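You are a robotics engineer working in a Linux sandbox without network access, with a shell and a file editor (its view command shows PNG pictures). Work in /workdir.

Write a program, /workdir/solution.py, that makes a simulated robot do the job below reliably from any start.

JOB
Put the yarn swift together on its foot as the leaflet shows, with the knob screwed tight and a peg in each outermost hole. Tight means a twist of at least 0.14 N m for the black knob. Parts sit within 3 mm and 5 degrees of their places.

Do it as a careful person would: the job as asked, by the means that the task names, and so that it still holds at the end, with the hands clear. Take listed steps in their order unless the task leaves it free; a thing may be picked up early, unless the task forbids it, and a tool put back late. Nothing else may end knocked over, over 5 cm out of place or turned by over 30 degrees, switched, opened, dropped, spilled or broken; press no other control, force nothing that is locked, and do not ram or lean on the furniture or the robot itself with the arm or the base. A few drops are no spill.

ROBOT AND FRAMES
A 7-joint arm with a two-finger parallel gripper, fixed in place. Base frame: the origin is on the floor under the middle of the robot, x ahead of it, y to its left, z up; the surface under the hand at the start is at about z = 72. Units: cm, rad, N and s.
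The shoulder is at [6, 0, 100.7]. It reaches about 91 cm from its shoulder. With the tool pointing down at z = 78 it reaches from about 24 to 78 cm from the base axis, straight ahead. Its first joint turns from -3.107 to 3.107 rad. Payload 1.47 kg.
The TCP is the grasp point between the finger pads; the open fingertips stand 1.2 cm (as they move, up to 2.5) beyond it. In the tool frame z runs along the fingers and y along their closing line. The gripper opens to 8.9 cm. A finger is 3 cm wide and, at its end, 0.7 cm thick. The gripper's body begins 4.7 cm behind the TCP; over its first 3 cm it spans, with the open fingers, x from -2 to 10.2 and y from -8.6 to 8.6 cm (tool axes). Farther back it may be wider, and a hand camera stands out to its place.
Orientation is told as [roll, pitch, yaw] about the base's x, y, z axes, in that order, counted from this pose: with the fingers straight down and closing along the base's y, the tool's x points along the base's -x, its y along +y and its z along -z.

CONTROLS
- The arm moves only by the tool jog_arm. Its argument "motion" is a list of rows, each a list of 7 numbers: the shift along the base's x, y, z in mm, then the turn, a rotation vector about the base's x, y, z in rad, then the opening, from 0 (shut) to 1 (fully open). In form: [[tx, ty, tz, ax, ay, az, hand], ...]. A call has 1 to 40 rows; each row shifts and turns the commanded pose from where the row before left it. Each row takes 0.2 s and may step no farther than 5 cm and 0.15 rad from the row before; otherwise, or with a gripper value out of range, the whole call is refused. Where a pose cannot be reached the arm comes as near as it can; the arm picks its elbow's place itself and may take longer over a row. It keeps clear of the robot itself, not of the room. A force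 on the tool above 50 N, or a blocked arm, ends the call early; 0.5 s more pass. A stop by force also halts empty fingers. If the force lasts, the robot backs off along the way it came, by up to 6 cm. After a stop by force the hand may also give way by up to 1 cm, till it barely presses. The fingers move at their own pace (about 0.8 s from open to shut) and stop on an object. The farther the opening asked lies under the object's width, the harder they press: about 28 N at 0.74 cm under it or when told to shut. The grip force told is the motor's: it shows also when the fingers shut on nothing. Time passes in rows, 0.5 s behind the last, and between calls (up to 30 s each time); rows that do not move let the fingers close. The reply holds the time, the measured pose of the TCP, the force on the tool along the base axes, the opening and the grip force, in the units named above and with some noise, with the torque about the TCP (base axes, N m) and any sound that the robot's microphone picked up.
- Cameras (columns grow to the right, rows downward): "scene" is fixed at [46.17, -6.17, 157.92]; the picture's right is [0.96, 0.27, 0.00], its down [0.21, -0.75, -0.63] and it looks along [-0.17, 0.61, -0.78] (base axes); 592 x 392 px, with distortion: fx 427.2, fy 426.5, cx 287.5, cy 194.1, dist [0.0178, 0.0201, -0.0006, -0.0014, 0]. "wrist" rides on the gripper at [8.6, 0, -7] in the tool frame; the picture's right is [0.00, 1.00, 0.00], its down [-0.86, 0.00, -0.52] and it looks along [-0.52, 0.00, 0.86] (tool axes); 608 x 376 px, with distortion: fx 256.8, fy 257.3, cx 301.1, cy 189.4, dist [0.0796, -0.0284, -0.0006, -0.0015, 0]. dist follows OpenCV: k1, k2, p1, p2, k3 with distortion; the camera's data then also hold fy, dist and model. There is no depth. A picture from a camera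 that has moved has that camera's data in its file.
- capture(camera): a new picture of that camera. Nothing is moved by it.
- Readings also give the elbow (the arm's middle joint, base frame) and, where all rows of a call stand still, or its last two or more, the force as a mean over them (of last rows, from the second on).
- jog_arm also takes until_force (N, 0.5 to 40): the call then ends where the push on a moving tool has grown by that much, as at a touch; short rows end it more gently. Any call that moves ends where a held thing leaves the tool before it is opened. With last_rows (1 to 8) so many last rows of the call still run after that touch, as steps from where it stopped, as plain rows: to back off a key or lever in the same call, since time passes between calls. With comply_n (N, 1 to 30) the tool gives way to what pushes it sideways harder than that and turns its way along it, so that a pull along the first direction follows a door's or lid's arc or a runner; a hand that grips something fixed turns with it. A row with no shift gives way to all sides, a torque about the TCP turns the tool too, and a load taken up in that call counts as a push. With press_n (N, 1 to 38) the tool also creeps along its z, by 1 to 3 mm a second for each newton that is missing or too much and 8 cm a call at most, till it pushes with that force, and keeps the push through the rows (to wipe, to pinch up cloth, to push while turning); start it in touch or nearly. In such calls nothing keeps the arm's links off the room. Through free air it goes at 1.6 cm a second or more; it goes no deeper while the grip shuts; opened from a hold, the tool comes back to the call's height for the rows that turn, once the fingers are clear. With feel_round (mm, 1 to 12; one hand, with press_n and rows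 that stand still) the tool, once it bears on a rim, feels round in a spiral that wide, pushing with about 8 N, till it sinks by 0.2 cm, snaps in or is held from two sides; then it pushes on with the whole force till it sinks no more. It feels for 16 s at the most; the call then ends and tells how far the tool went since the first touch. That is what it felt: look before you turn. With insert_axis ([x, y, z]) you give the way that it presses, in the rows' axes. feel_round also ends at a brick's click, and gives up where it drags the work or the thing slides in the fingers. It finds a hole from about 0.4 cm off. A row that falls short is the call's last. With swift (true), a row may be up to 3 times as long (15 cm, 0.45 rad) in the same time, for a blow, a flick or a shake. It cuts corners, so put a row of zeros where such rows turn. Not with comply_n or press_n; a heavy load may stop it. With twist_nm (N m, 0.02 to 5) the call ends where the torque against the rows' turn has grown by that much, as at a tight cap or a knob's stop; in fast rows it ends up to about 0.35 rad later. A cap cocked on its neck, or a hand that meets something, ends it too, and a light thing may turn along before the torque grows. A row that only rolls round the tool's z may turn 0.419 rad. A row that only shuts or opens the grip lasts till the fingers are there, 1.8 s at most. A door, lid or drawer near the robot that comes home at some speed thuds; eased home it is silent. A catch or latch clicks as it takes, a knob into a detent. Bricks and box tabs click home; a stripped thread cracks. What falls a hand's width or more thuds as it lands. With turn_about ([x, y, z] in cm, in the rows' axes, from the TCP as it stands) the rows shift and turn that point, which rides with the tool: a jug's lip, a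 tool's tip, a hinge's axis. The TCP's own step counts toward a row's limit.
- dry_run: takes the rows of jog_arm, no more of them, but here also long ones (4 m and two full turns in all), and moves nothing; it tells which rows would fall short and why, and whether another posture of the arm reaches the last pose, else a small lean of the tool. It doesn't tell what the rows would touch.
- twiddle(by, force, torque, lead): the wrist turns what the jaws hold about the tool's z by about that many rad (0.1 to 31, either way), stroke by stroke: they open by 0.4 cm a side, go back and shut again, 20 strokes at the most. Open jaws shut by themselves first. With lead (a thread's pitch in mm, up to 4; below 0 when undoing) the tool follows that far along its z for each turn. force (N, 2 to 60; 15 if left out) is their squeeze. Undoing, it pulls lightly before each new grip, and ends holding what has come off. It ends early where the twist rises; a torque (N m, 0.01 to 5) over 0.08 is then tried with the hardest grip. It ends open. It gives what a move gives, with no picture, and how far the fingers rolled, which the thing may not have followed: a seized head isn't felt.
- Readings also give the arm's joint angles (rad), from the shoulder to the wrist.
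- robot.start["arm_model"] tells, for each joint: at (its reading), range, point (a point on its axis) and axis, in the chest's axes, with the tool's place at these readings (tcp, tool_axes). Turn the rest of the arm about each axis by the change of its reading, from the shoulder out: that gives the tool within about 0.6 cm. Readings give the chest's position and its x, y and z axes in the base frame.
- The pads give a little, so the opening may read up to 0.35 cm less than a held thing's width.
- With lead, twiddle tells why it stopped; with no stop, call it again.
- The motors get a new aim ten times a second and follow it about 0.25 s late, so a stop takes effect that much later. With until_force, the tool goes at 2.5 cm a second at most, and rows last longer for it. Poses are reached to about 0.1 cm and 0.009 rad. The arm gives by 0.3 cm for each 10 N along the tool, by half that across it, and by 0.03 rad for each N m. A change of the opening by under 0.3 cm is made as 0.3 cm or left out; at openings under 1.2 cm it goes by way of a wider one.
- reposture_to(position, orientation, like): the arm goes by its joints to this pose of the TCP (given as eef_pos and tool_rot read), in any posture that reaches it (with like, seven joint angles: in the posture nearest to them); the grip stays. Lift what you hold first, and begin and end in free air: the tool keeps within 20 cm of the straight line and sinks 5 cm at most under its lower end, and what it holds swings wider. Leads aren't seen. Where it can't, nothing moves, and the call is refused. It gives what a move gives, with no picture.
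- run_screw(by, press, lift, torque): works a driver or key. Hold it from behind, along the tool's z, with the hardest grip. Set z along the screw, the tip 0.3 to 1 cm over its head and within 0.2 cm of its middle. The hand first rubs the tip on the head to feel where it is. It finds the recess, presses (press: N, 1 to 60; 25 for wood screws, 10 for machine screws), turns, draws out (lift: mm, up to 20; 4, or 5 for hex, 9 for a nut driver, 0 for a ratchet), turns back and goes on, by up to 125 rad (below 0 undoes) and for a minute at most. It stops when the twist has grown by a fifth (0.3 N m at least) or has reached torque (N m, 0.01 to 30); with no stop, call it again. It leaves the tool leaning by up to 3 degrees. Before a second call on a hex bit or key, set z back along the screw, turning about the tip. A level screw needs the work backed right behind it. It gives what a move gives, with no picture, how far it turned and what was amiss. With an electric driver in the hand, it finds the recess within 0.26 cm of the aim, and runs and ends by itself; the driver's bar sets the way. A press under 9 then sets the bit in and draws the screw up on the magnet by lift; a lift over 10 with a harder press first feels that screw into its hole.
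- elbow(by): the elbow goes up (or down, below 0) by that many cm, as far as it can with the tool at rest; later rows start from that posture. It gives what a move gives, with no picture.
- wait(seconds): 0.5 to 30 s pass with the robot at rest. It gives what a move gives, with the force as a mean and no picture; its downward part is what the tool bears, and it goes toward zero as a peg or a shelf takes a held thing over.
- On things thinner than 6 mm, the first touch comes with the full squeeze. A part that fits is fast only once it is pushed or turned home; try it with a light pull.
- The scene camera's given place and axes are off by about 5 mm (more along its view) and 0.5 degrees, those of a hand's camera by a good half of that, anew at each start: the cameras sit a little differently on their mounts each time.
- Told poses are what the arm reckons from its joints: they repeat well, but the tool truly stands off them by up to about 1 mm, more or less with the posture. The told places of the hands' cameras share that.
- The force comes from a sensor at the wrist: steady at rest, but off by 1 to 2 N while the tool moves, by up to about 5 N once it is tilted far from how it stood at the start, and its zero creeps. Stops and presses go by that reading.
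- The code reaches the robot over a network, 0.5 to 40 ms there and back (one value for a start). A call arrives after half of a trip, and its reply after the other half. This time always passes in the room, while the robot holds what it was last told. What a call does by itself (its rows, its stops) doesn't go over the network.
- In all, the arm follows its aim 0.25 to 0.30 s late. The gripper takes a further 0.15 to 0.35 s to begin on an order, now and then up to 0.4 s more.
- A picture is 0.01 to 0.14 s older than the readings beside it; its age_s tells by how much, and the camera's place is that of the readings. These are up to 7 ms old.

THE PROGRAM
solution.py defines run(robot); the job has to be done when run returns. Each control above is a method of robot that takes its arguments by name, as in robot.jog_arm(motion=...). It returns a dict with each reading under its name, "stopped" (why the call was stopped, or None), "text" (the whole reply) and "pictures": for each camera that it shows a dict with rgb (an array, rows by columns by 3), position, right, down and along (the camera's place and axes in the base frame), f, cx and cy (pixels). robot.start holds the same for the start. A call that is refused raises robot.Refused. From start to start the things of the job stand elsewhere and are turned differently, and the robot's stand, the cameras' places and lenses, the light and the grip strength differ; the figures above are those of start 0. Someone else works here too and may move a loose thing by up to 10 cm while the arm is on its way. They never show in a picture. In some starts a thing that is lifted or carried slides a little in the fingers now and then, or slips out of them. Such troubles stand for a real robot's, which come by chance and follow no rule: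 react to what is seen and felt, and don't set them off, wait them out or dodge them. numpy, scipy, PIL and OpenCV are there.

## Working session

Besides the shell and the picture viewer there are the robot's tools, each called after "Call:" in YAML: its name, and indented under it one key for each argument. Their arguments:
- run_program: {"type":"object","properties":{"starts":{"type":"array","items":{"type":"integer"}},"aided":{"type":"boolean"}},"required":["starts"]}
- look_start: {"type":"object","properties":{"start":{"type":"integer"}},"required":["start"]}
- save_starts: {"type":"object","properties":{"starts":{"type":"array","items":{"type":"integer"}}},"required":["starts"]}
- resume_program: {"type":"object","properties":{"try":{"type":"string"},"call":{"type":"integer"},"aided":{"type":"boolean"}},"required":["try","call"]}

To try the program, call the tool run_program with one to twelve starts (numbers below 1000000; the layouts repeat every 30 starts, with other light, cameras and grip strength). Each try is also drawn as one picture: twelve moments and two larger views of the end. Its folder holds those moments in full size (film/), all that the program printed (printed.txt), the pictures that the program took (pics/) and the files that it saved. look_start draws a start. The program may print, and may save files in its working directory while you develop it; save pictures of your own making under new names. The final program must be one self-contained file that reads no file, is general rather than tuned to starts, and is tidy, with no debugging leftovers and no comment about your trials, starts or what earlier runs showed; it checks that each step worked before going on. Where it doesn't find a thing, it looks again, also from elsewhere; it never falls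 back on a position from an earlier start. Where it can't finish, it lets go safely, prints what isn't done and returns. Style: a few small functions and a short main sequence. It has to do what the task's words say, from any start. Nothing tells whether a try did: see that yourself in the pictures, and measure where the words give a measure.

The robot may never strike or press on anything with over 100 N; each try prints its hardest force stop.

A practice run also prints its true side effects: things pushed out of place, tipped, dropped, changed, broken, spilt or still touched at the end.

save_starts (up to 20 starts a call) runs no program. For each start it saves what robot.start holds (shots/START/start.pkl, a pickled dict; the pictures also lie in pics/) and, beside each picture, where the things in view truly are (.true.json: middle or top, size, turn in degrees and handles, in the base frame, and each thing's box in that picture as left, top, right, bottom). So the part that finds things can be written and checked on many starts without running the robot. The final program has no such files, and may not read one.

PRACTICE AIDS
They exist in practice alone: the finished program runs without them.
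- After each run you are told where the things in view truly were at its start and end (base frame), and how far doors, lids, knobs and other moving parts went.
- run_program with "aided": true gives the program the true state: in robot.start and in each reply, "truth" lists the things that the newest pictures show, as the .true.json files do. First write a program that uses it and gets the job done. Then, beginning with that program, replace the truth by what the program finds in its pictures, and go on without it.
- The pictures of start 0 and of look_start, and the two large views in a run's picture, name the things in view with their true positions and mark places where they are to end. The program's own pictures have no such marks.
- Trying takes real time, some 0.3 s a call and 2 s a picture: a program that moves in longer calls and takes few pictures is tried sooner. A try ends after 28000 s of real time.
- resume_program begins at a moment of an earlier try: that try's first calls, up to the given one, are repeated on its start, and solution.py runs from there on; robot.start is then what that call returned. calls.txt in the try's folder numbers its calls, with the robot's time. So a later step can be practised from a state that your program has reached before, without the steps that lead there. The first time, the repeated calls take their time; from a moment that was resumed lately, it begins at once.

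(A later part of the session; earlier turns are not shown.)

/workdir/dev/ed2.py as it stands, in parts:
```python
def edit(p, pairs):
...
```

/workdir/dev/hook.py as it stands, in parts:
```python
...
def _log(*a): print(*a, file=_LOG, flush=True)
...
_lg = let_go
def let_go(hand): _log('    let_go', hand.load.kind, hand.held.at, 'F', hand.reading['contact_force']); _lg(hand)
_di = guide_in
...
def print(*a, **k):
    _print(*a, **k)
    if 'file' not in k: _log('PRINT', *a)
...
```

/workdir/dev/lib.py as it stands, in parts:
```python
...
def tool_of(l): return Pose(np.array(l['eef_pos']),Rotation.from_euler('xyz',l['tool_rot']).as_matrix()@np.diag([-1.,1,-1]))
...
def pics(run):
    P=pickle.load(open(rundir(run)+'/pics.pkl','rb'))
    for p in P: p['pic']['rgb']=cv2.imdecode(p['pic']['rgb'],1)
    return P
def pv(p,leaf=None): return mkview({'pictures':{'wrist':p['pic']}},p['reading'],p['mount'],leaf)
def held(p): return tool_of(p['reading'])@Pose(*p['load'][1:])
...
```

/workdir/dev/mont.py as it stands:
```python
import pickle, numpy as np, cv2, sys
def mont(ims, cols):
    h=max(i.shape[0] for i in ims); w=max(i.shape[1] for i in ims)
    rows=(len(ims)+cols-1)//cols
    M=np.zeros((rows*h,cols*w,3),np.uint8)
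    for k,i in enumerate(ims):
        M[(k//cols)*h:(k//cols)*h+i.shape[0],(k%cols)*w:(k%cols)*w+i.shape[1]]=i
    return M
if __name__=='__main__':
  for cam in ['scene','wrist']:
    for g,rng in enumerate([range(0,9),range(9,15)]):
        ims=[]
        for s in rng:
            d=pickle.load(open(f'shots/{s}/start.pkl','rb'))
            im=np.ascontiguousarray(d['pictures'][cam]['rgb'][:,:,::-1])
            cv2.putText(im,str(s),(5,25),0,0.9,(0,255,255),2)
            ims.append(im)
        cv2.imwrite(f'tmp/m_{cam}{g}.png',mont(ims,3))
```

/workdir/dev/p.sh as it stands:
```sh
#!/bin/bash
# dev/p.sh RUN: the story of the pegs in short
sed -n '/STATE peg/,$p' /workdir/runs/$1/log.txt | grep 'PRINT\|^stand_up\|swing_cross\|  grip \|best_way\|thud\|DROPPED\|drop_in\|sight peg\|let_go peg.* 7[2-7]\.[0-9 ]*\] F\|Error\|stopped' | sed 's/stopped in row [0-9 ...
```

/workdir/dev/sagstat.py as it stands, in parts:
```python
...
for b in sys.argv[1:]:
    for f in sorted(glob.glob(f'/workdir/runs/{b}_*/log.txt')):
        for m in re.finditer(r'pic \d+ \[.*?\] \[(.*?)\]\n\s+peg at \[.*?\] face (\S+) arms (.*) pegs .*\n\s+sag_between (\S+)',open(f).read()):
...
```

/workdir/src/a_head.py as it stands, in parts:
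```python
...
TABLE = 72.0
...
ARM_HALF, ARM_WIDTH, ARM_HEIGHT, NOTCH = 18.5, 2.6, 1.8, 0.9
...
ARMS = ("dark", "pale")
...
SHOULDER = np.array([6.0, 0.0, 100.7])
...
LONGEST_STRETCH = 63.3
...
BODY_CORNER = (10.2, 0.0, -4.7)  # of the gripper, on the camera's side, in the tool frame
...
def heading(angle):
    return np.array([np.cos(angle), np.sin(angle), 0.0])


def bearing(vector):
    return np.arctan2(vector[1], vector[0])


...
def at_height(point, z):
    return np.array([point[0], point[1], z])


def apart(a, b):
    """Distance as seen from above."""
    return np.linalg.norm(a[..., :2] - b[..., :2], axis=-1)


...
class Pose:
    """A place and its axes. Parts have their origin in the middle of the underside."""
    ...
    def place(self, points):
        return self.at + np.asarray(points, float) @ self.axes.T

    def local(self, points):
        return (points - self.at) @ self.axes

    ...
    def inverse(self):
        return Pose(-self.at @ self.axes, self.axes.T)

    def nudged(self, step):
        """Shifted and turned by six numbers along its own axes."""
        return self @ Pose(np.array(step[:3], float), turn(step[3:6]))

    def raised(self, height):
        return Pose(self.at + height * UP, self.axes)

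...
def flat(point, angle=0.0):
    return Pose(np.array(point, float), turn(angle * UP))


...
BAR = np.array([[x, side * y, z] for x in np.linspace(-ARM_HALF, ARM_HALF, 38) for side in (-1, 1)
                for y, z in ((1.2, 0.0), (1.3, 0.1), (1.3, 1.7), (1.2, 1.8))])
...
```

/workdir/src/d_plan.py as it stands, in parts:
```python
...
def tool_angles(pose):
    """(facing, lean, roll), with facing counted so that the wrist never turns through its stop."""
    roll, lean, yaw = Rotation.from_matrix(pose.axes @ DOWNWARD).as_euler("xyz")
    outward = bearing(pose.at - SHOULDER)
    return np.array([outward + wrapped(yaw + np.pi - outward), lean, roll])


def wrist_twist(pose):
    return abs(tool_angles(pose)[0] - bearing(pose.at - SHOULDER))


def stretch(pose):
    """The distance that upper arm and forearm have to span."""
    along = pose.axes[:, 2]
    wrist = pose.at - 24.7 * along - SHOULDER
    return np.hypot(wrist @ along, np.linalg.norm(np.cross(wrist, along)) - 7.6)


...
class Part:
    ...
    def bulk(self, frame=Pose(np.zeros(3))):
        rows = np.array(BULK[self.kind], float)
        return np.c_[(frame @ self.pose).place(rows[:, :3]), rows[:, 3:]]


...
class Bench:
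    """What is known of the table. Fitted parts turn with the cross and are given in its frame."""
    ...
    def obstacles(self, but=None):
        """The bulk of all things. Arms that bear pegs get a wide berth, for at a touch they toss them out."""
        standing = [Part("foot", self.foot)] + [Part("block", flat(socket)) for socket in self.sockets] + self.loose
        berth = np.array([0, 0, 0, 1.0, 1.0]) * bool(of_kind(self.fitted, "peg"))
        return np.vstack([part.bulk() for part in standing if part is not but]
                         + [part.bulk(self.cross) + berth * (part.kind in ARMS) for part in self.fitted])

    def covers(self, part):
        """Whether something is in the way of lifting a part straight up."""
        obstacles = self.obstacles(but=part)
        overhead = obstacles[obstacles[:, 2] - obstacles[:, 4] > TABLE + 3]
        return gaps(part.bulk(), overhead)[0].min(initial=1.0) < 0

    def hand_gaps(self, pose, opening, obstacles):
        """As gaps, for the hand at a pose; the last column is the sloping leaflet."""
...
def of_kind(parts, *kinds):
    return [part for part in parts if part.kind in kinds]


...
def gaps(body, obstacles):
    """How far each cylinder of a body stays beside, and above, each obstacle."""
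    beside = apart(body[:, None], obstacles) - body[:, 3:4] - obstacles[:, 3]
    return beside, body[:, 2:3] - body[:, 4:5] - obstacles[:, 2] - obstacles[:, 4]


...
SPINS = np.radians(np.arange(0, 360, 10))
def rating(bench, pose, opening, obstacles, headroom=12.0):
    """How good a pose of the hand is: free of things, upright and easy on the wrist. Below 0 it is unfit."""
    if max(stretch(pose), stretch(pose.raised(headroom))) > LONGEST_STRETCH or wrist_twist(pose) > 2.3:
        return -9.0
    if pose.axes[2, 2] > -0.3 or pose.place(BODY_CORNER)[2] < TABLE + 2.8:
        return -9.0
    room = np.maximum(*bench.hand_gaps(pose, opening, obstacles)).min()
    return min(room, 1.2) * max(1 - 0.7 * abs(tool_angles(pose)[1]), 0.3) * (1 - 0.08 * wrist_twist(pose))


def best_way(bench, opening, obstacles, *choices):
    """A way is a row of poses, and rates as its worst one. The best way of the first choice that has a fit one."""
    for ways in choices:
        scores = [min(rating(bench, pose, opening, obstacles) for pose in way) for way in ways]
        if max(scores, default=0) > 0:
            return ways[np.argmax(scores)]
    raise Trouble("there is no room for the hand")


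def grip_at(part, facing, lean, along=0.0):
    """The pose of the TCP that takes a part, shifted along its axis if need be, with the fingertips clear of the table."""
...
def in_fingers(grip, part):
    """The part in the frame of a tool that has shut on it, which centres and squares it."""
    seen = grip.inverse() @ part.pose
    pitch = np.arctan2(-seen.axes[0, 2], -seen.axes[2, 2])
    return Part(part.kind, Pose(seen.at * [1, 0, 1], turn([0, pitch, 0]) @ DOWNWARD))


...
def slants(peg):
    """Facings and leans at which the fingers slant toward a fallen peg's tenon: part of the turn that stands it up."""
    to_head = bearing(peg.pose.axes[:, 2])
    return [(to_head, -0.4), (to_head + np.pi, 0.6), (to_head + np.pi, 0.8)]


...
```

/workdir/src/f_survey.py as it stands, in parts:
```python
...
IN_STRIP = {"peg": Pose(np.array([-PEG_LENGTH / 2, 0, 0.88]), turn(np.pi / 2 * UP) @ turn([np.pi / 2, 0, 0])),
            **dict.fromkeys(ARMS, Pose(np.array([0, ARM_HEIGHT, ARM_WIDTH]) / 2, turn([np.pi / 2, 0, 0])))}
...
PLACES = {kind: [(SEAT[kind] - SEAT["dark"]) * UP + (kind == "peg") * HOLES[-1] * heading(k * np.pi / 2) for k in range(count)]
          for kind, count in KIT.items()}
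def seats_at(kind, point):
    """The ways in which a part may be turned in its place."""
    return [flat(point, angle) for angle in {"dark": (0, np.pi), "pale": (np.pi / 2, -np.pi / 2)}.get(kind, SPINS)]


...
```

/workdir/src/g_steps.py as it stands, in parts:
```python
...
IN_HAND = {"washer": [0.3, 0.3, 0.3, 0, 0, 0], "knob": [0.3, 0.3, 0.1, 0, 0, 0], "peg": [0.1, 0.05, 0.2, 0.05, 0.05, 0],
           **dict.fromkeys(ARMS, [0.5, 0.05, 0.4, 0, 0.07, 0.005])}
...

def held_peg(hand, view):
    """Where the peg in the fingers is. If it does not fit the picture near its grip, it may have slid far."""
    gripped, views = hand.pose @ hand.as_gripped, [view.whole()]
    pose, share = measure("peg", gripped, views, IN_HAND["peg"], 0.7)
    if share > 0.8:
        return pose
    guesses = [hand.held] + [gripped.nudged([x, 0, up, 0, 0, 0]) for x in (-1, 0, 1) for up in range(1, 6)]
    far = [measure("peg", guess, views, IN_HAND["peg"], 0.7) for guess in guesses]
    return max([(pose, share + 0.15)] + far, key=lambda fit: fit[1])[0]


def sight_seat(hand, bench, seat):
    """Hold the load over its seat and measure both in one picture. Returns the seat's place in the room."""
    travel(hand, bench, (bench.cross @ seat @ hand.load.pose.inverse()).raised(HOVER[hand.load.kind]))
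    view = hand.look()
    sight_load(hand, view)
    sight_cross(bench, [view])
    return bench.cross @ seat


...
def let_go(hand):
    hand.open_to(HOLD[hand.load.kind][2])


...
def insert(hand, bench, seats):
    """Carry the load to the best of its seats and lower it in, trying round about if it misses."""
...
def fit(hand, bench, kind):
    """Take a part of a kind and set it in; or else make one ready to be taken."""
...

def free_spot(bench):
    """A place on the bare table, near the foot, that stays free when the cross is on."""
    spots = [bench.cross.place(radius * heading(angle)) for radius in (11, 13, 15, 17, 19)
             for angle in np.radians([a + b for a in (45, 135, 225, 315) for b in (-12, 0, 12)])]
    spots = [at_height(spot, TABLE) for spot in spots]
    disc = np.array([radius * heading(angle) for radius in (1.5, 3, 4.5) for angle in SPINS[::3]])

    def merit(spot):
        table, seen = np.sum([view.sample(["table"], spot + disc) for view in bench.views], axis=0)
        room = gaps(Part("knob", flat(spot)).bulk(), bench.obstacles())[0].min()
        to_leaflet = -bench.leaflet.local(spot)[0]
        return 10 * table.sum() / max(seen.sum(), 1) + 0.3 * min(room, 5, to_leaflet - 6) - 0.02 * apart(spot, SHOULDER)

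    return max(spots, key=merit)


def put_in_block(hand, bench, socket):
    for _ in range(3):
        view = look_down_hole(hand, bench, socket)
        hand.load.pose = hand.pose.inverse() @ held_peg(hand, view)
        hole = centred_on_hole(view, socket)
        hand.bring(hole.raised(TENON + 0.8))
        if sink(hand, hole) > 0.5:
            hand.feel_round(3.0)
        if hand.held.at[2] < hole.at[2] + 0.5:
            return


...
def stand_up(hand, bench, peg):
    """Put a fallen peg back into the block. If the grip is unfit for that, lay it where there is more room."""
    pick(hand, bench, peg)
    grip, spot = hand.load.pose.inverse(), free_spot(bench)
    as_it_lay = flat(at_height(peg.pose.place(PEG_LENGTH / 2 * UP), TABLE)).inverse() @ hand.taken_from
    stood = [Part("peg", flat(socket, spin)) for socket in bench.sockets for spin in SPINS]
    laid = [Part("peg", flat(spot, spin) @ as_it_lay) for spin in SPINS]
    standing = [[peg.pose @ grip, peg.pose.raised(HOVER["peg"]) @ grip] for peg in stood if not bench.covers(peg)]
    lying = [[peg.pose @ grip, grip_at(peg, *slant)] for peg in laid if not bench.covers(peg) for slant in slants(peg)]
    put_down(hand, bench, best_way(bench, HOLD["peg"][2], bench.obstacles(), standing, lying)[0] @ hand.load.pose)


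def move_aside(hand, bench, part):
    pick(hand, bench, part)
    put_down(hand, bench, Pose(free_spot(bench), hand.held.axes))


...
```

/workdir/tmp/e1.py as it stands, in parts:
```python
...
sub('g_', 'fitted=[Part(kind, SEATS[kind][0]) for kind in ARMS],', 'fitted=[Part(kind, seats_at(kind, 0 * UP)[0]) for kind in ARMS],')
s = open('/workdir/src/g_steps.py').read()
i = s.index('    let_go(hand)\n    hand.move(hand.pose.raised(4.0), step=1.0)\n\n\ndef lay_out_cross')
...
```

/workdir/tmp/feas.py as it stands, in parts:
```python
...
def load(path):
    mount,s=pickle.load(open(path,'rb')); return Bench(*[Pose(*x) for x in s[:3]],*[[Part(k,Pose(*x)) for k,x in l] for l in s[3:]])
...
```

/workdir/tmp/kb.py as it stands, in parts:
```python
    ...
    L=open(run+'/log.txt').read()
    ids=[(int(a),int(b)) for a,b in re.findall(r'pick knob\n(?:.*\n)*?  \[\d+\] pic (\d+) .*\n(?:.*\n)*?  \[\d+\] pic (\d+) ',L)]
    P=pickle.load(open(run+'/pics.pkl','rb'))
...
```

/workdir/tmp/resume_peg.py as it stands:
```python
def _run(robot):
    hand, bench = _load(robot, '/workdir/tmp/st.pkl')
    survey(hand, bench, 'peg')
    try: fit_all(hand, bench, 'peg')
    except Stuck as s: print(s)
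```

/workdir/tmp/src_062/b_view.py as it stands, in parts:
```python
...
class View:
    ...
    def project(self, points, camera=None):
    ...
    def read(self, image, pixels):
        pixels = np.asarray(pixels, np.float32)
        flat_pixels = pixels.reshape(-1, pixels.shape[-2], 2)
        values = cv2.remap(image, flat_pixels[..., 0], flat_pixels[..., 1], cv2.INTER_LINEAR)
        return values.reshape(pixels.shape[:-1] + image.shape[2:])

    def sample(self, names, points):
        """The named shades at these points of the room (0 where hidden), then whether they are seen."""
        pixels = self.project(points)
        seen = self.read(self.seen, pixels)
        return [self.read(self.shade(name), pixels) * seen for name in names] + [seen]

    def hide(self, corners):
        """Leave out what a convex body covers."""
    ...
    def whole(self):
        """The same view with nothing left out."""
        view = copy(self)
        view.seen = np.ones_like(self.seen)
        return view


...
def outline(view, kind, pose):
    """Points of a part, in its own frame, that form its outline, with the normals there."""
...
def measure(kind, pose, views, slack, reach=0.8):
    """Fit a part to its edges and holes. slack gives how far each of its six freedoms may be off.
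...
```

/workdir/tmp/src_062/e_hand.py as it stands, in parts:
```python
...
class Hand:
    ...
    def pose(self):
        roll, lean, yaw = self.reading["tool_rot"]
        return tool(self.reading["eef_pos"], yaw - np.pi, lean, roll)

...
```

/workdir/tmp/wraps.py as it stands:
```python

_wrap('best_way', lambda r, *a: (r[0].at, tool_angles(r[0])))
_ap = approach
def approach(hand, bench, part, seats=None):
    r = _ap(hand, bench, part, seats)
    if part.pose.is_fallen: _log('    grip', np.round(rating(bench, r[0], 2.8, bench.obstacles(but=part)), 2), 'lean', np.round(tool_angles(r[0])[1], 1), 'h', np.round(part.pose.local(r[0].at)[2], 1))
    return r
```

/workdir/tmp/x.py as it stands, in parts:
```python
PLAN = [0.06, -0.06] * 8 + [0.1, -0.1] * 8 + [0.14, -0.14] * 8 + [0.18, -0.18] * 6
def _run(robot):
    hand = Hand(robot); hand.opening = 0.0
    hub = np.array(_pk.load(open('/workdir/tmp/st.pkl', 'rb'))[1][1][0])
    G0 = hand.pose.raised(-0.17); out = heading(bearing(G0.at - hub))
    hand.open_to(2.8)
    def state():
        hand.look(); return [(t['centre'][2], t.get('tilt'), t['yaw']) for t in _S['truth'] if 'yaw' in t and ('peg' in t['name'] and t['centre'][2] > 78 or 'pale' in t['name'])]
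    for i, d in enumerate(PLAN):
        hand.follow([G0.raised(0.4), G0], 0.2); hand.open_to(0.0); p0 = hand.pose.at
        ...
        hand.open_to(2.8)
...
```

```bash
cd /workdir && python - <<'E'
import sys
sys.path.insert(0,'dev'); from ed2 import edit
edit('src/d_plan.py', [
(('    if max(stretch(pose), stretch(pose.raised(headroom)))','def best_way('),'''    lean = tool_angles(pose)[1]
    if max(stretch(pose), stretch(pose.raised(headroom))) > LONGEST_STRETCH or wrist_twist(pose) > 2.3:
        return -9.0
    if not -0.82 < lean < 1.25 or pose.place(BODY_CORNER)[2] < TABLE + 2.8:
        return -9.0
    room = np.maximum(*bench.hand_gaps(pose, opening, obstacles)).min()
    return min(room, 1.2) * max(1 - 0.7 * abs(lean), 0.3) * (1 - 0.08 * wrist_twist(pose))


'''),
('''    return [(to_head, -0.4), (to_head + np.pi, 0.6), (to_head + np.pi, 0.8)]''','''    return [(to_head, -0.4), (to_head + np.pi, 0.8)]'''),
])
edit('src/g_steps.py', [
(('def free_spot(','def put_in_block('),'''def free_spot(bench, size):
    """The middle of a patch of bare table, of this radius, that stays free when the cross is on."""
    spots = [at_height(bench.cross.place((2 * size + farther) * heading(angle)), TABLE) for farther in (2, 4, 6, 8, 10)
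             for angle in np.radians([a + b for a in (45, 135, 225, 315) for b in (-12, 0, 12)])]
    disc = np.array([size * share * heading(angle) for share in (0.33, 0.67, 1.0) for angle in SPINS[::3]])

    def merit(spot):
        table, seen = np.sum([view.sample(["table"], spot + disc) for view in bench.views], axis=0)
        room = gaps(Part("knob", flat(spot)).bulk(), bench.obstacles())[0].min()
        to_leaflet = -bench.leaflet.local(spot)[0] - size
        return 10 * table.sum() / max(seen.sum(), 1) + 0.3 * min(room, to_leaflet - 1.5, size + 0.5) - 0.02 * apart(spot, SHOULDER)

    return max(spots, key=merit)


'''),
('hand.load.pose.inverse(), free_spot(bench)','hand.load.pose.inverse(), free_spot(bench, 8.0)'),
('Pose(free_spot(bench), hand.held.axes)','Pose(free_spot(bench, 4.5), hand.held.axes)'),
])
E
cat > tmp/lg6.py <<'E'
import sys,re; sys.path.insert(0,'dev')
from lib import *
for s in range(210,222):
    run=f'runs/070_start{s}'; st=pickle.load(open(run+'/state_peg.pkl','rb'))[1]
    n=int(re.search(r'STATE peg (\d+)',open(run+'/log.txt').read())[1])
    V=[pv(p,Pose(*st[2])) for p in [p for p in pics(run) if p['n']<=n][-3:]]
    fitted=[Part(k,seats_at(k,PLACES[k][0])[0]) for k in ('washer','dark','pale','knob')]+[Part('peg',flat(h)) for h in PLACES['peg']]
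    b=Bench(Pose(*st[0]),Pose(*st[1]),Pose(*st[2]),[],fitted,[x[0] for k,x in st[3] if k=='peg'],V)
    for v in V:
        for arm in of_kind(b.fitted,*ARMS): v.hide((b.cross @ arm.pose).place(BAR[abs(BAR[:, 0]) == ARM_HALF]))
    spot=free_spot(b,8.0); ob=b.obstacles(); out=[]
    for f,l,al in ((0,0,0),(np.pi,0,0),(0,0,-7.6),(np.pi,0,-7.6),(0,.5,0),(np.pi,.5,-7.6)):
        laid=[Part('peg',flat(spot,a)@IN_STRIP['peg']) for a in SPINS]
        out.append(max(min(rating(b,grip_at(p,bearing(p.pose.axes[:,2])+f,l,al),2.8,ob),rating(b,grip_at(p,*sl),2.8,ob)) for p in laid if not b.covers(p) for sl in slants(p)))
    p=Part('peg',flat(spot)@IN_STRIP['peg']); st_=[]
    for sl in slants(p):
        g=in_fingers(grip_at(p,*sl),p).pose.inverse()
        st_.append(max(min(rating(b,flat(k,a).raised(h)@g,2.8,ob) for h in (0,4)) for k in b.sockets for a in SPINS if not b.covers(Part('peg',flat(k)))))
    print(s,spot,f'r{apart(spot,b.foot.at):.0f} sh{apart(spot,SHOULDER):.0f} leaf{b.leaflet.local(spot)[0]:.0f}',np.array(out),np.array(st_))
E
python tmp/lg6.py
```

```text
210 [ 7.99 55.15 72.  ] r24 sh55 leaf-27 [0.84 0.81 0.84 0.76 0.76 0.72] [0.35 0.5 ]
211 [22.73 66.22 72.  ] r24 sh68 leaf-21 [0.76 0.76 0.76 0.76 0.68 0.72] [0.36 0.48]
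212 [21.2  54.51 72.  ] r18 sh57 leaf-23 [ 0.82  0.8   0.82 -0.84  0.74  0.72] [0.35 0.48]
213 [25.35 43.84 72.  ] r24 sh48 leaf-30 [0.86 0.8  0.86 0.8  0.78 0.72] [0.33 0.48]
214 [19.94 40.89 72.  ] r18 sh43 leaf-29 [ 0.81  0.8   0.81 -0.83  0.73  0.72] [0.32 0.49]
215 [23.17 57.89 72.  ] r24 sh60 leaf-26 [0.8  0.8  0.8  0.75 0.72 0.72] [0.35 0.48]
216 [19.77 40.85 72.  ] r18 sh43 leaf-29 [ 0.81  0.8   0.81 -0.83  0.73  0.72] [0.34 0.5 ]
217 [14.45 39.79 72.  ] r20 sh41 leaf-31 [ 0.84  0.8   0.84 -0.2   0.76  0.72] [0.33 0.51]
218 [24.61 51.14 72.  ] r18 sh54 leaf-24 [ 0.83  0.8   0.83 -0.83  0.75  0.72] [0.35 0.48]
219 [ 9.1  50.98 72.  ] r24 sh51 leaf-27 [0.86 0.8  0.86 0.77 0.78 0.72] [0.35 0.51]
220 [23.65 44.84 72.  ] r26 sh48 leaf-31 [0.86 0.8  0.86 0.75 0.78 0.72] [0.35 0.48]
221 [12.77 48.82 72.  ] r22 sh49 leaf-29 [0.84 0.8  0.84 0.81 0.76 0.72] [0.32 0.49]
```

```bash
cd /workdir && python - <<'E'
import sys
sys.path.insert(0,'dev'); from ed2 import edit
edit('src/g_steps.py', [
(('def free_spot(','    disc = np.array('),'''def free_spot(bench, size, distances):
    """The middle of a patch of bare table of this radius, at one of the distances from the foot, between the cross's arms."""
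    spots = [at_height(bench.cross.place(distance * heading(angle)), TABLE) for distance in distances
             for angle in np.radians([a + b for a in (45, 135, 225, 315) for b in (-12, 0, 12)])]
'''),
('free_spot(bench, 8.0)','free_spot(bench, 8.0, range(22, 29, 2))'),
('free_spot(bench, 4.5)','free_spot(bench, 4.5, range(11, 20, 2))'),
])
E
sed -i 's/free_spot(b,8.0)/free_spot(b,8.0,range(22,29,2))/' tmp/lg6.py; python tmp/lg6.py | cut -c1-80
python - <<'E'
s=open('/workdir/dev/hook.py').read()
s=s.replace("def let_go(hand): _log('    let_go', hand.load.kind, hand.held.at, 'F', hand.reading['contact_force']); _lg(hand)","def let_go(hand): _log('    let_go', hand.load.kind, hand.held.at, 'F', hand.reading['contact_force']); _lg(hand)")
open('/workdir/dev/hook.py','w').write(s)
E
cat tmp/wraps.py tmp/resume_peg.py > tmp/x.py; cp runs/070_start210/state_peg.pkl tmp/st.pkl; dev/build.sh dev tmp/x.py
```

```text
210 [ 7.99 55.15 72.  ] r24 sh55 leaf-27 [0.84 0.81 0.84 0.76 0.76 0.72] [0.35 0
211 [22.73 66.22 72.  ] r24 sh68 leaf-21 [0.76 0.76 0.76 0.76 0.68 0.72] [0.36 0
212 [17.5  56.04 72.  ] r22 sh57 leaf-24 [0.82 0.81 0.82 0.51 0.74 0.72] [0.35 0
213 [25.35 43.84 72.  ] r24 sh48 leaf-30 [0.86 0.8  0.86 0.8  0.78 0.72] [0.33 0
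214 [16.48 45.51 72.  ] r22 sh47 leaf-28 [0.84 0.81 0.84 0.81 0.76 0.72] [0.32 0
215 [23.17 57.89 72.  ] r24 sh60 leaf-26 [0.8  0.8  0.8  0.75 0.72 0.72] [0.35 0
216 [16.28 45.44 72.  ] r22 sh47 leaf-28 [0.84 0.81 0.84 0.81 0.76 0.72] [0.34 0
217 [11.65 45.19 72.  ] r24 sh46 leaf-29 [0.86 0.8  0.86 0.81 0.78 0.72] [0.33 0
218 [20.91 52.65 72.  ] r22 sh55 leaf-26 [0.86 0.8  0.86 0.52 0.78 0.72] [0.35 0
219 [ 9.1  50.98 72.  ] r24 sh51 leaf-27 [0.86 0.8  0.86 0.77 0.78 0.72] [0.35 0
220 [23.65 44.84 72.  ] r26 sh48 leaf-31 [0.86 0.8  0.86 0.75 0.78 0.72] [0.35 0
221 [12.77 48.82 72.  ] r22 sh49 leaf-29 [0.84 0.8  0.84 0.81 0.76 0.72] [0.32 0
1544 solution.py
```

Call:
resume_program:
  try: "070_start210"
  call: 237
  aided: true

```text
start 210: the program ran to its end; ended at 899 s after 92 calls; force stops 0; side effects: none; picture: runs/075_start210/film.png
truly, at the start (base frame, cm): brass washer middle [39.5, 27.6, 73.4], turned -49.0 degrees; dark swift arm middle [20.6, 54.2, 72.9], turned -18.0 degrees; pale swift arm middle [19.4, 80.5, 72.9], turned -40.0 degrees; swift peg middle [53.5, 37.2, 77.5], turned -49.0 degrees; swift peg middle [51.0, 40.1, 77.5], turned -49.0 degrees; swift peg middle [50.6, 34.7, 77.5], turned -49.0 degrees; swift peg middle [48.1, 37.6, 77.5], turned -49.0 degrees; black knob middle [24.1, 33.7, 73.0], turned 82.0 degrees; peg board middle [42.9, 30.5, 73.0], turned -49.0 degrees; leaflet middle [53.8, 63.0, 85.3], turned -43.0 degrees
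truly, at the end (base frame, cm): dark swift arm middle [30.7, 47.8, 78.6], turned 28.0 degrees; pale swift arm middle [30.7, 47.8, 78.6], turned -60.0 degrees; swift peg middle [38.3, 33.4, 83.0], turned -61.0 degrees; swift peg middle [23.2, 62.2, 83.0], turned -20.0 degrees; swift peg middle [16.6, 39.8, 83.0], turned 100.0 degrees; swift peg middle [44.8, 55.7, 83.0], turned 56.0 degrees; black knob middle [30.8, 47.7, 80.6], turned 58.0 degrees; peg board middle [42.9, 30.5, 73.0], turned -49.0 degrees; leaflet middle [53.8, 63.0, 85.3], turned -43.0 degrees; light switch rocker middle [67.6, 64.7, 119.3], turned to 7.0 degrees (shut -7.0, open 7.0)
truly, parts that move: light switch rocker turns from -7 (shut) to 7 (open) degrees: 7 at the start, 7 to 7 on the way, 7 at the end
```

```bash
cd /workdir && dev/p.sh 075_start210 30; grep sag_between runs/075_start210/log.txt | tr -d '\n'; cp runs/070_start218/state_peg.pkl tmp/st.pkl
```

```text
 best_way (([43.08, 50.88, 80.57]), ([0.26, 0. , 0. ]))
 swing_cross 119.82090564937832
 sight peg [46.87 41.67 72.82] [ 0.06 -0.07 -0.06] ;
stand_up peg
 grip 1.03 lean 0.0 h 1.7
 best_way (([11.15, 57.09, 74.81]), ([ 1.15, 0. , -0. ]))
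 let_go peg [11.89 58.57 72.91] F [0.3, 0.4, 0.0]
 sight peg [11.89 58.48 72.9 ] [-0.04 -0.14 -0. ] ;
stand_up peg
 grip 0.51 lean 0.8 h 9.9
 best_way (([52.51, 33.65, 82.33]), ([-0.52, -0.77, 0. ]))
 let_go peg [50.61 34.6 72.59] F [-1.5, -1.7, -0.5]
 sight peg [50.76 34.66 72.5 ] [ 0.06 -0.04 0. ] ;
 drop_in True
    sag_between 0.02    sag_between 0.05    sag_between -0.03
```

```bash
cd /workdir && cat > tmp/pb.py <<'E'
import sys,re; sys.path.insert(0,'dev')
from lib import *
from multiprocessing import Pool
class H:
    def __init__(s,p,g): s.pose=tool_of(p['reading']); s.as_gripped=g; s.load=Part('peg',g)
    held=property(lambda s: s.pose@s.load.pose)
def err(p,pose):
    c=pose.place([0,0,5]); t=min((t for t in p['truth'] if t['name']=='swift peg'),key=lambda t:np.linalg.norm(c-t['centre'])); return c-t['centre']
def job(run):
    L=open(run+'/log.txt').read().split('\n'); out=[]; P=None
    for i,l in enumerate(L):
        if l.startswith('PRINT the peg has slid'):
            P=P or pics(run)
            k=int([re.search(r'pic (\d+)',x)[1] for x in L[:i] if '] pic' in x][-1])
            k0=k
            while P[k0-1]['load'] and P[k0-1]['load'][0]=='peg': k0-=1
            g=Pose(*P[k0]['load'][1:]); h=H(P[k],g); a=held_peg(h,pv(P[k])); seen=h.pose.inverse()@a
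            h=H(P[k+1],g); old=held_peg(h,pv(P[k+1])); h.load=Part('peg',seen); new=held_peg(h,pv(P[k+1]))
            out.append(f"{run[5:]} slid {seen.at-g.at} first {err(P[k],a)} old {err(P[k+1],old)} new {err(P[k+1],new)} kept {err(P[k+1],h.held)}")
    return out
runs=[r for b in ('046','051','053','057','062','070') for r in sorted(glob.glob(f'runs/{b}_*'))]
for o in Pool(3).map(job,runs):
    for l in o: print(re.sub(r' +',' ',l).replace('0.','.'))
E
python tmp/pb.py
```

```text
046_start30 slid [ .16 .64 -.13] first [-.1 .04 .01] old [-.09 .04 -.01] new [-.09 .04 -.01] kept [-.09 . .01]
046_start30 slid [-.05 .59 -.21] first [-.12 -.01 .03] old [-.16 -.05 -.06] new [-.16 -.05 -.06] kept [-.09 -.46 -.25]
046_start41 slid [-.03 -.55 -.12] first [-. -.04 .09] old [-.04 -.02 .06] new [-.04 -.02 .06] kept [-.04 -.03 .05]
046_start62 slid [-.04 .64 -.17] first [.03 .01 .02] old [ . .08 -.03] new [ . .08 -.03] kept [-.06 .06 .05]
051_start94 slid [-.23 -.54 -.21] first [ .03 -.02 -.05] old [-.08 -.07 -.05] new [-.08 -.07 -.05] kept [-.04 -.09 .02]
053_start121 slid [ .55 -.35 .32] first [.27 .14 .03] old [-.03 -.03 -.02] new [-.03 -.03 -.02] kept [.03 .31 .01]
053_start130 slid [ .18 -.56 -.15] first [-.01 -.12 -.14] old [-.07 -.15 -.08] new [-.07 -.15 -.08] kept [-.04 -.12 -.14]
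053_start130 slid [ .05 -.52 -.23] first [-.01 -.12 -.08] old [-.05 -.03 -.02] new [-.05 -.03 -.02] kept [-.05 -.04 -.03]
053_start130 slid [-.01 -.48 . ] first [ .02 -.09 -.1 ] old [ .03 -.09 -.04] new [ .03 -.09 -.04] kept [ .03 -.07 -.04]
053_start131 slid [ .05 .37 -.07] first [ . .02 -.05] old [-.06 .01 .01] new [-.06 .01 .01] kept [-.05 .05 -.03]
053_start131 slid [ .07 .62 -.02] first [-.01 .02 -.02] old [-.02 .01 -.05] new [-.02 .01 -.05] kept [ .07 -. -.28]
053_start134 slid [.11 .51 .04] first [-.04 .14 -.06] old [ .09 .1 -.02] new [ .09 .1 -.02] kept [ .13 .02 -.07]
057_start150 slid [-.07 -.54 -.33] first [.02 . . ] old [ .04 -.05 -. ] new [ .04 -.05 -. ] kept [ .02 -.03 .03]
057_start155 slid [-.03 .39 -.07] first [-.12 -.02 -.02] old [-.07 -.08 -.05] new [-.07 -.08 -.05] kept [-.02 -.08 -.07]
057_start155 slid [ .1 -.6 -.08] first [-.12 -.15 -.02] old [-.16 .06 -.02] new [-.16 .06 -.02] kept [-.26 .12 -.12]
057_start160 slid [-. -.46 -.13] first [ .02 -.13 .05] old [-.04 -.16 -.03] new [-.04 -.16 -.03] kept [-.04 -.15 -. ]
062_start181 slid [.52 .4 .3 ] first [ .33 -.05 .06] old [-.04 .05 . ] new [-.04 .05 . ] kept [.24 .29 .01]
062_start182 slid [-. -.46 -.09] first [ .03 -.05 .08] old [ .05 -.1 -. ] new [ .05 -.1 -. ] kept [ .05 -.1 -. ]
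062_start182 slid [ .05 -.6 -.01] first [ .06 -.13 -.08] old [-.03 -.11 . ] new [-.03 -.11 . ] kept [-.02 -.07 -.03]
070_start217 slid [-.1 -.57 -.29] first [.02 .06 .01] old [ .15 -.06 -.66] new [ .15 -.06 -.66] kept [ .06 .19 -.23]
```

```bash
cd /workdir && cat > tmp/pb2.py <<'E'
import sys; sys.path.insert(0,'tmp'); sys.path.insert(0,'dev')
from lib import *
exec(open('tmp/pb.py').read().split('def job')[0])
P=pics('070_start217'); g=Pose(*P[50]['load'][1:]); h=H(P[50],g); seen=h.pose.inverse()@held_peg(h,pv(P[50]))
p=P[51]; h=H(p,g); v=pv(p).whole(); fits=[]
for name,gs in (('grip',g),('kept',seen)):
  for reach in (0.7,0.4,0.25):
    po,sh=measure('peg',h.pose@gs,[v],IN_HAND['peg'],reach); print(name,reach,err(p,po),round(sh,2)); fits.append(po)
c=v.project(h.held.place([0,0,4])); S=4; x0,y0=int(c[0]-60),int(c[1]-95)
im=cv2.warpAffine(np.ascontiguousarray(p['pic']['rgb'][:,:,::-1]),np.array([[S,0,-S*x0],[0,S,-S*y0]],float),(120*S,170*S),flags=cv2.INTER_CUBIC)
im2=im.copy()
for po,col in ((fits[0],(0,0,255)),(h.pose@seen,(0,255,0))):
    for q in (v.project(po.place(outline(v,'peg',po)[0]))-[x0,y0])*S: cv2.circle(im2,tuple(int(a) for a in q),1,col,-1)
cv2.imwrite('tmp/a.png',np.hstack([im,im2]))
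E
python tmp/pb2.py
```

```text
grip 0.7 [ 0.15 -0.06 -0.66] 0.57
grip 0.4 [ 0.17 -0.05 -0.52] 0.52
grip 0.25 [ 0.15 -0.07 -0.65] 0.54
kept 0.7 [ 0.16 -0.02 -0.14] 0.64
kept 0.4 [ 0.    0.08 -0.09] 0.73
kept 0.25 [-0.    0.09 -0.07] 0.74
```

View /workdir/tmp/a.png

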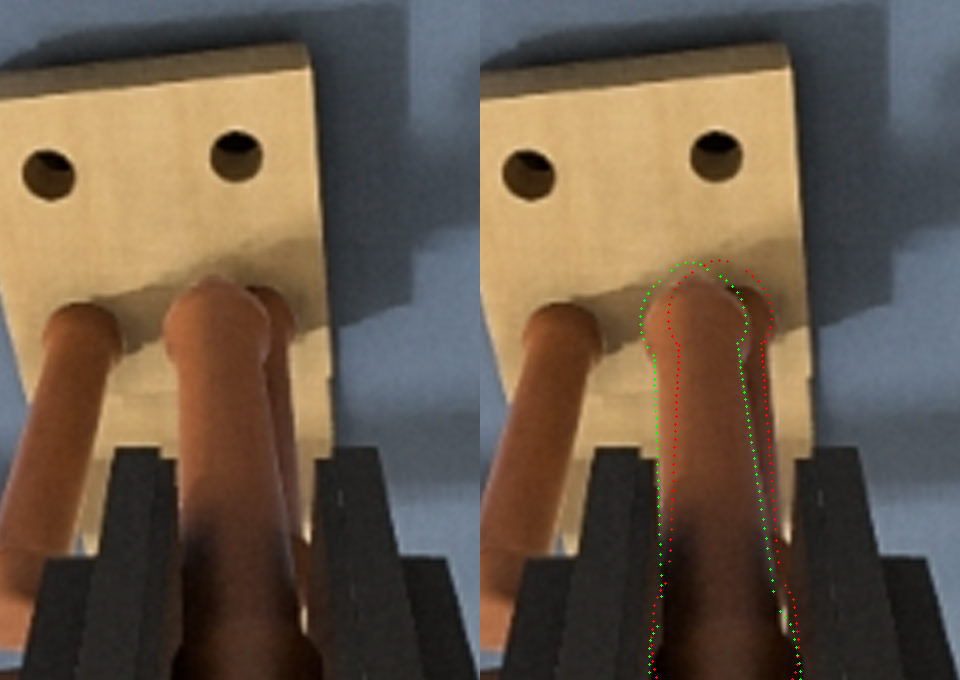

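```bash
cd /workdir && python - <<'E'
import sys
sys.path.insert(0,'dev'); from ed2 import edit
edit('src/g_steps.py', [
(('def held_peg(','def sight_seat('),'''def held_peg(hand, view):
    """Where the peg in the fingers is: as it was gripped, as it was last seen, or else slid far up."""
    gripped, views = hand.pose @ hand.as_gripped, [view.whole()]
    fits = [measure("peg", gripped, views, IN_HAND["peg"], 0.7)]
    if fits[0][1] < 0.8:
        fits.append(measure("peg", hand.held, views, IN_HAND["peg"], 0.4))
        for x, up in product((-1, 0, 1), range(1, 6)):
            pose, share = measure("peg", gripped.nudged([x, 0, up, 0, 0, 0]), views, IN_HAND["peg"], 0.7)
            fits.append((pose, share - 0.15))
    return max(fits, key=lambda fit: fit[1])[0]


'''),
])
E
python tmp/pb.py | awk '{print $1, $(NF-7), $(NF-6), $(NF-5), $(NF-4)}' | tail -3
cp -r src tmp/src_076; cat tmp/wraps.py > tmp/x.py; dev/build.sh dev tmp/x.py; cat dev/pegs.py | head -30
```

```text
062_start182 -. ] kept [
062_start182 [-.03 -.11 . ]
070_start217 . .08 -.09] kept
1540 solution.py
import re,sys,glob
for run in sorted(glob.glob(f'/workdir/runs/{sys.argv[1]}*')):
    L=open(run+'/log.txt').read().split('STATE peg')[-1].split('\n'); out=[]; cur=''
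    for l in L:
        m=re.search(r'peg at \[(.*?)\] face (\S+) arms (.*) pegs (.*)',l)
        if m:
            arms=eval(m[3]); sag=max([77.7-a[0] for a in arms]+[0]); 
            if not cur: cur=f"f{m[2]}:"
            cur+=f" {sag:.1f}"
        if 'sag_between' in l: cur+='('+l.split()[-1]+')'
        if 'gauge' in l: out.append('g'+re.sub(' +',' ',l.split('gauge ')[1].split(' lean')[0]))
        if 'drop_in' in l: out.append(cur+(' OK' if 'True' in l else ' miss')); cur=''
        if 'PRINT' in l: out.append(l[6:30])
        if 'heard' in l: out.append('HEARD'+l.split('heard')[1][:12])
    print(run.split('_')[-1], ' | '.join(out))
```

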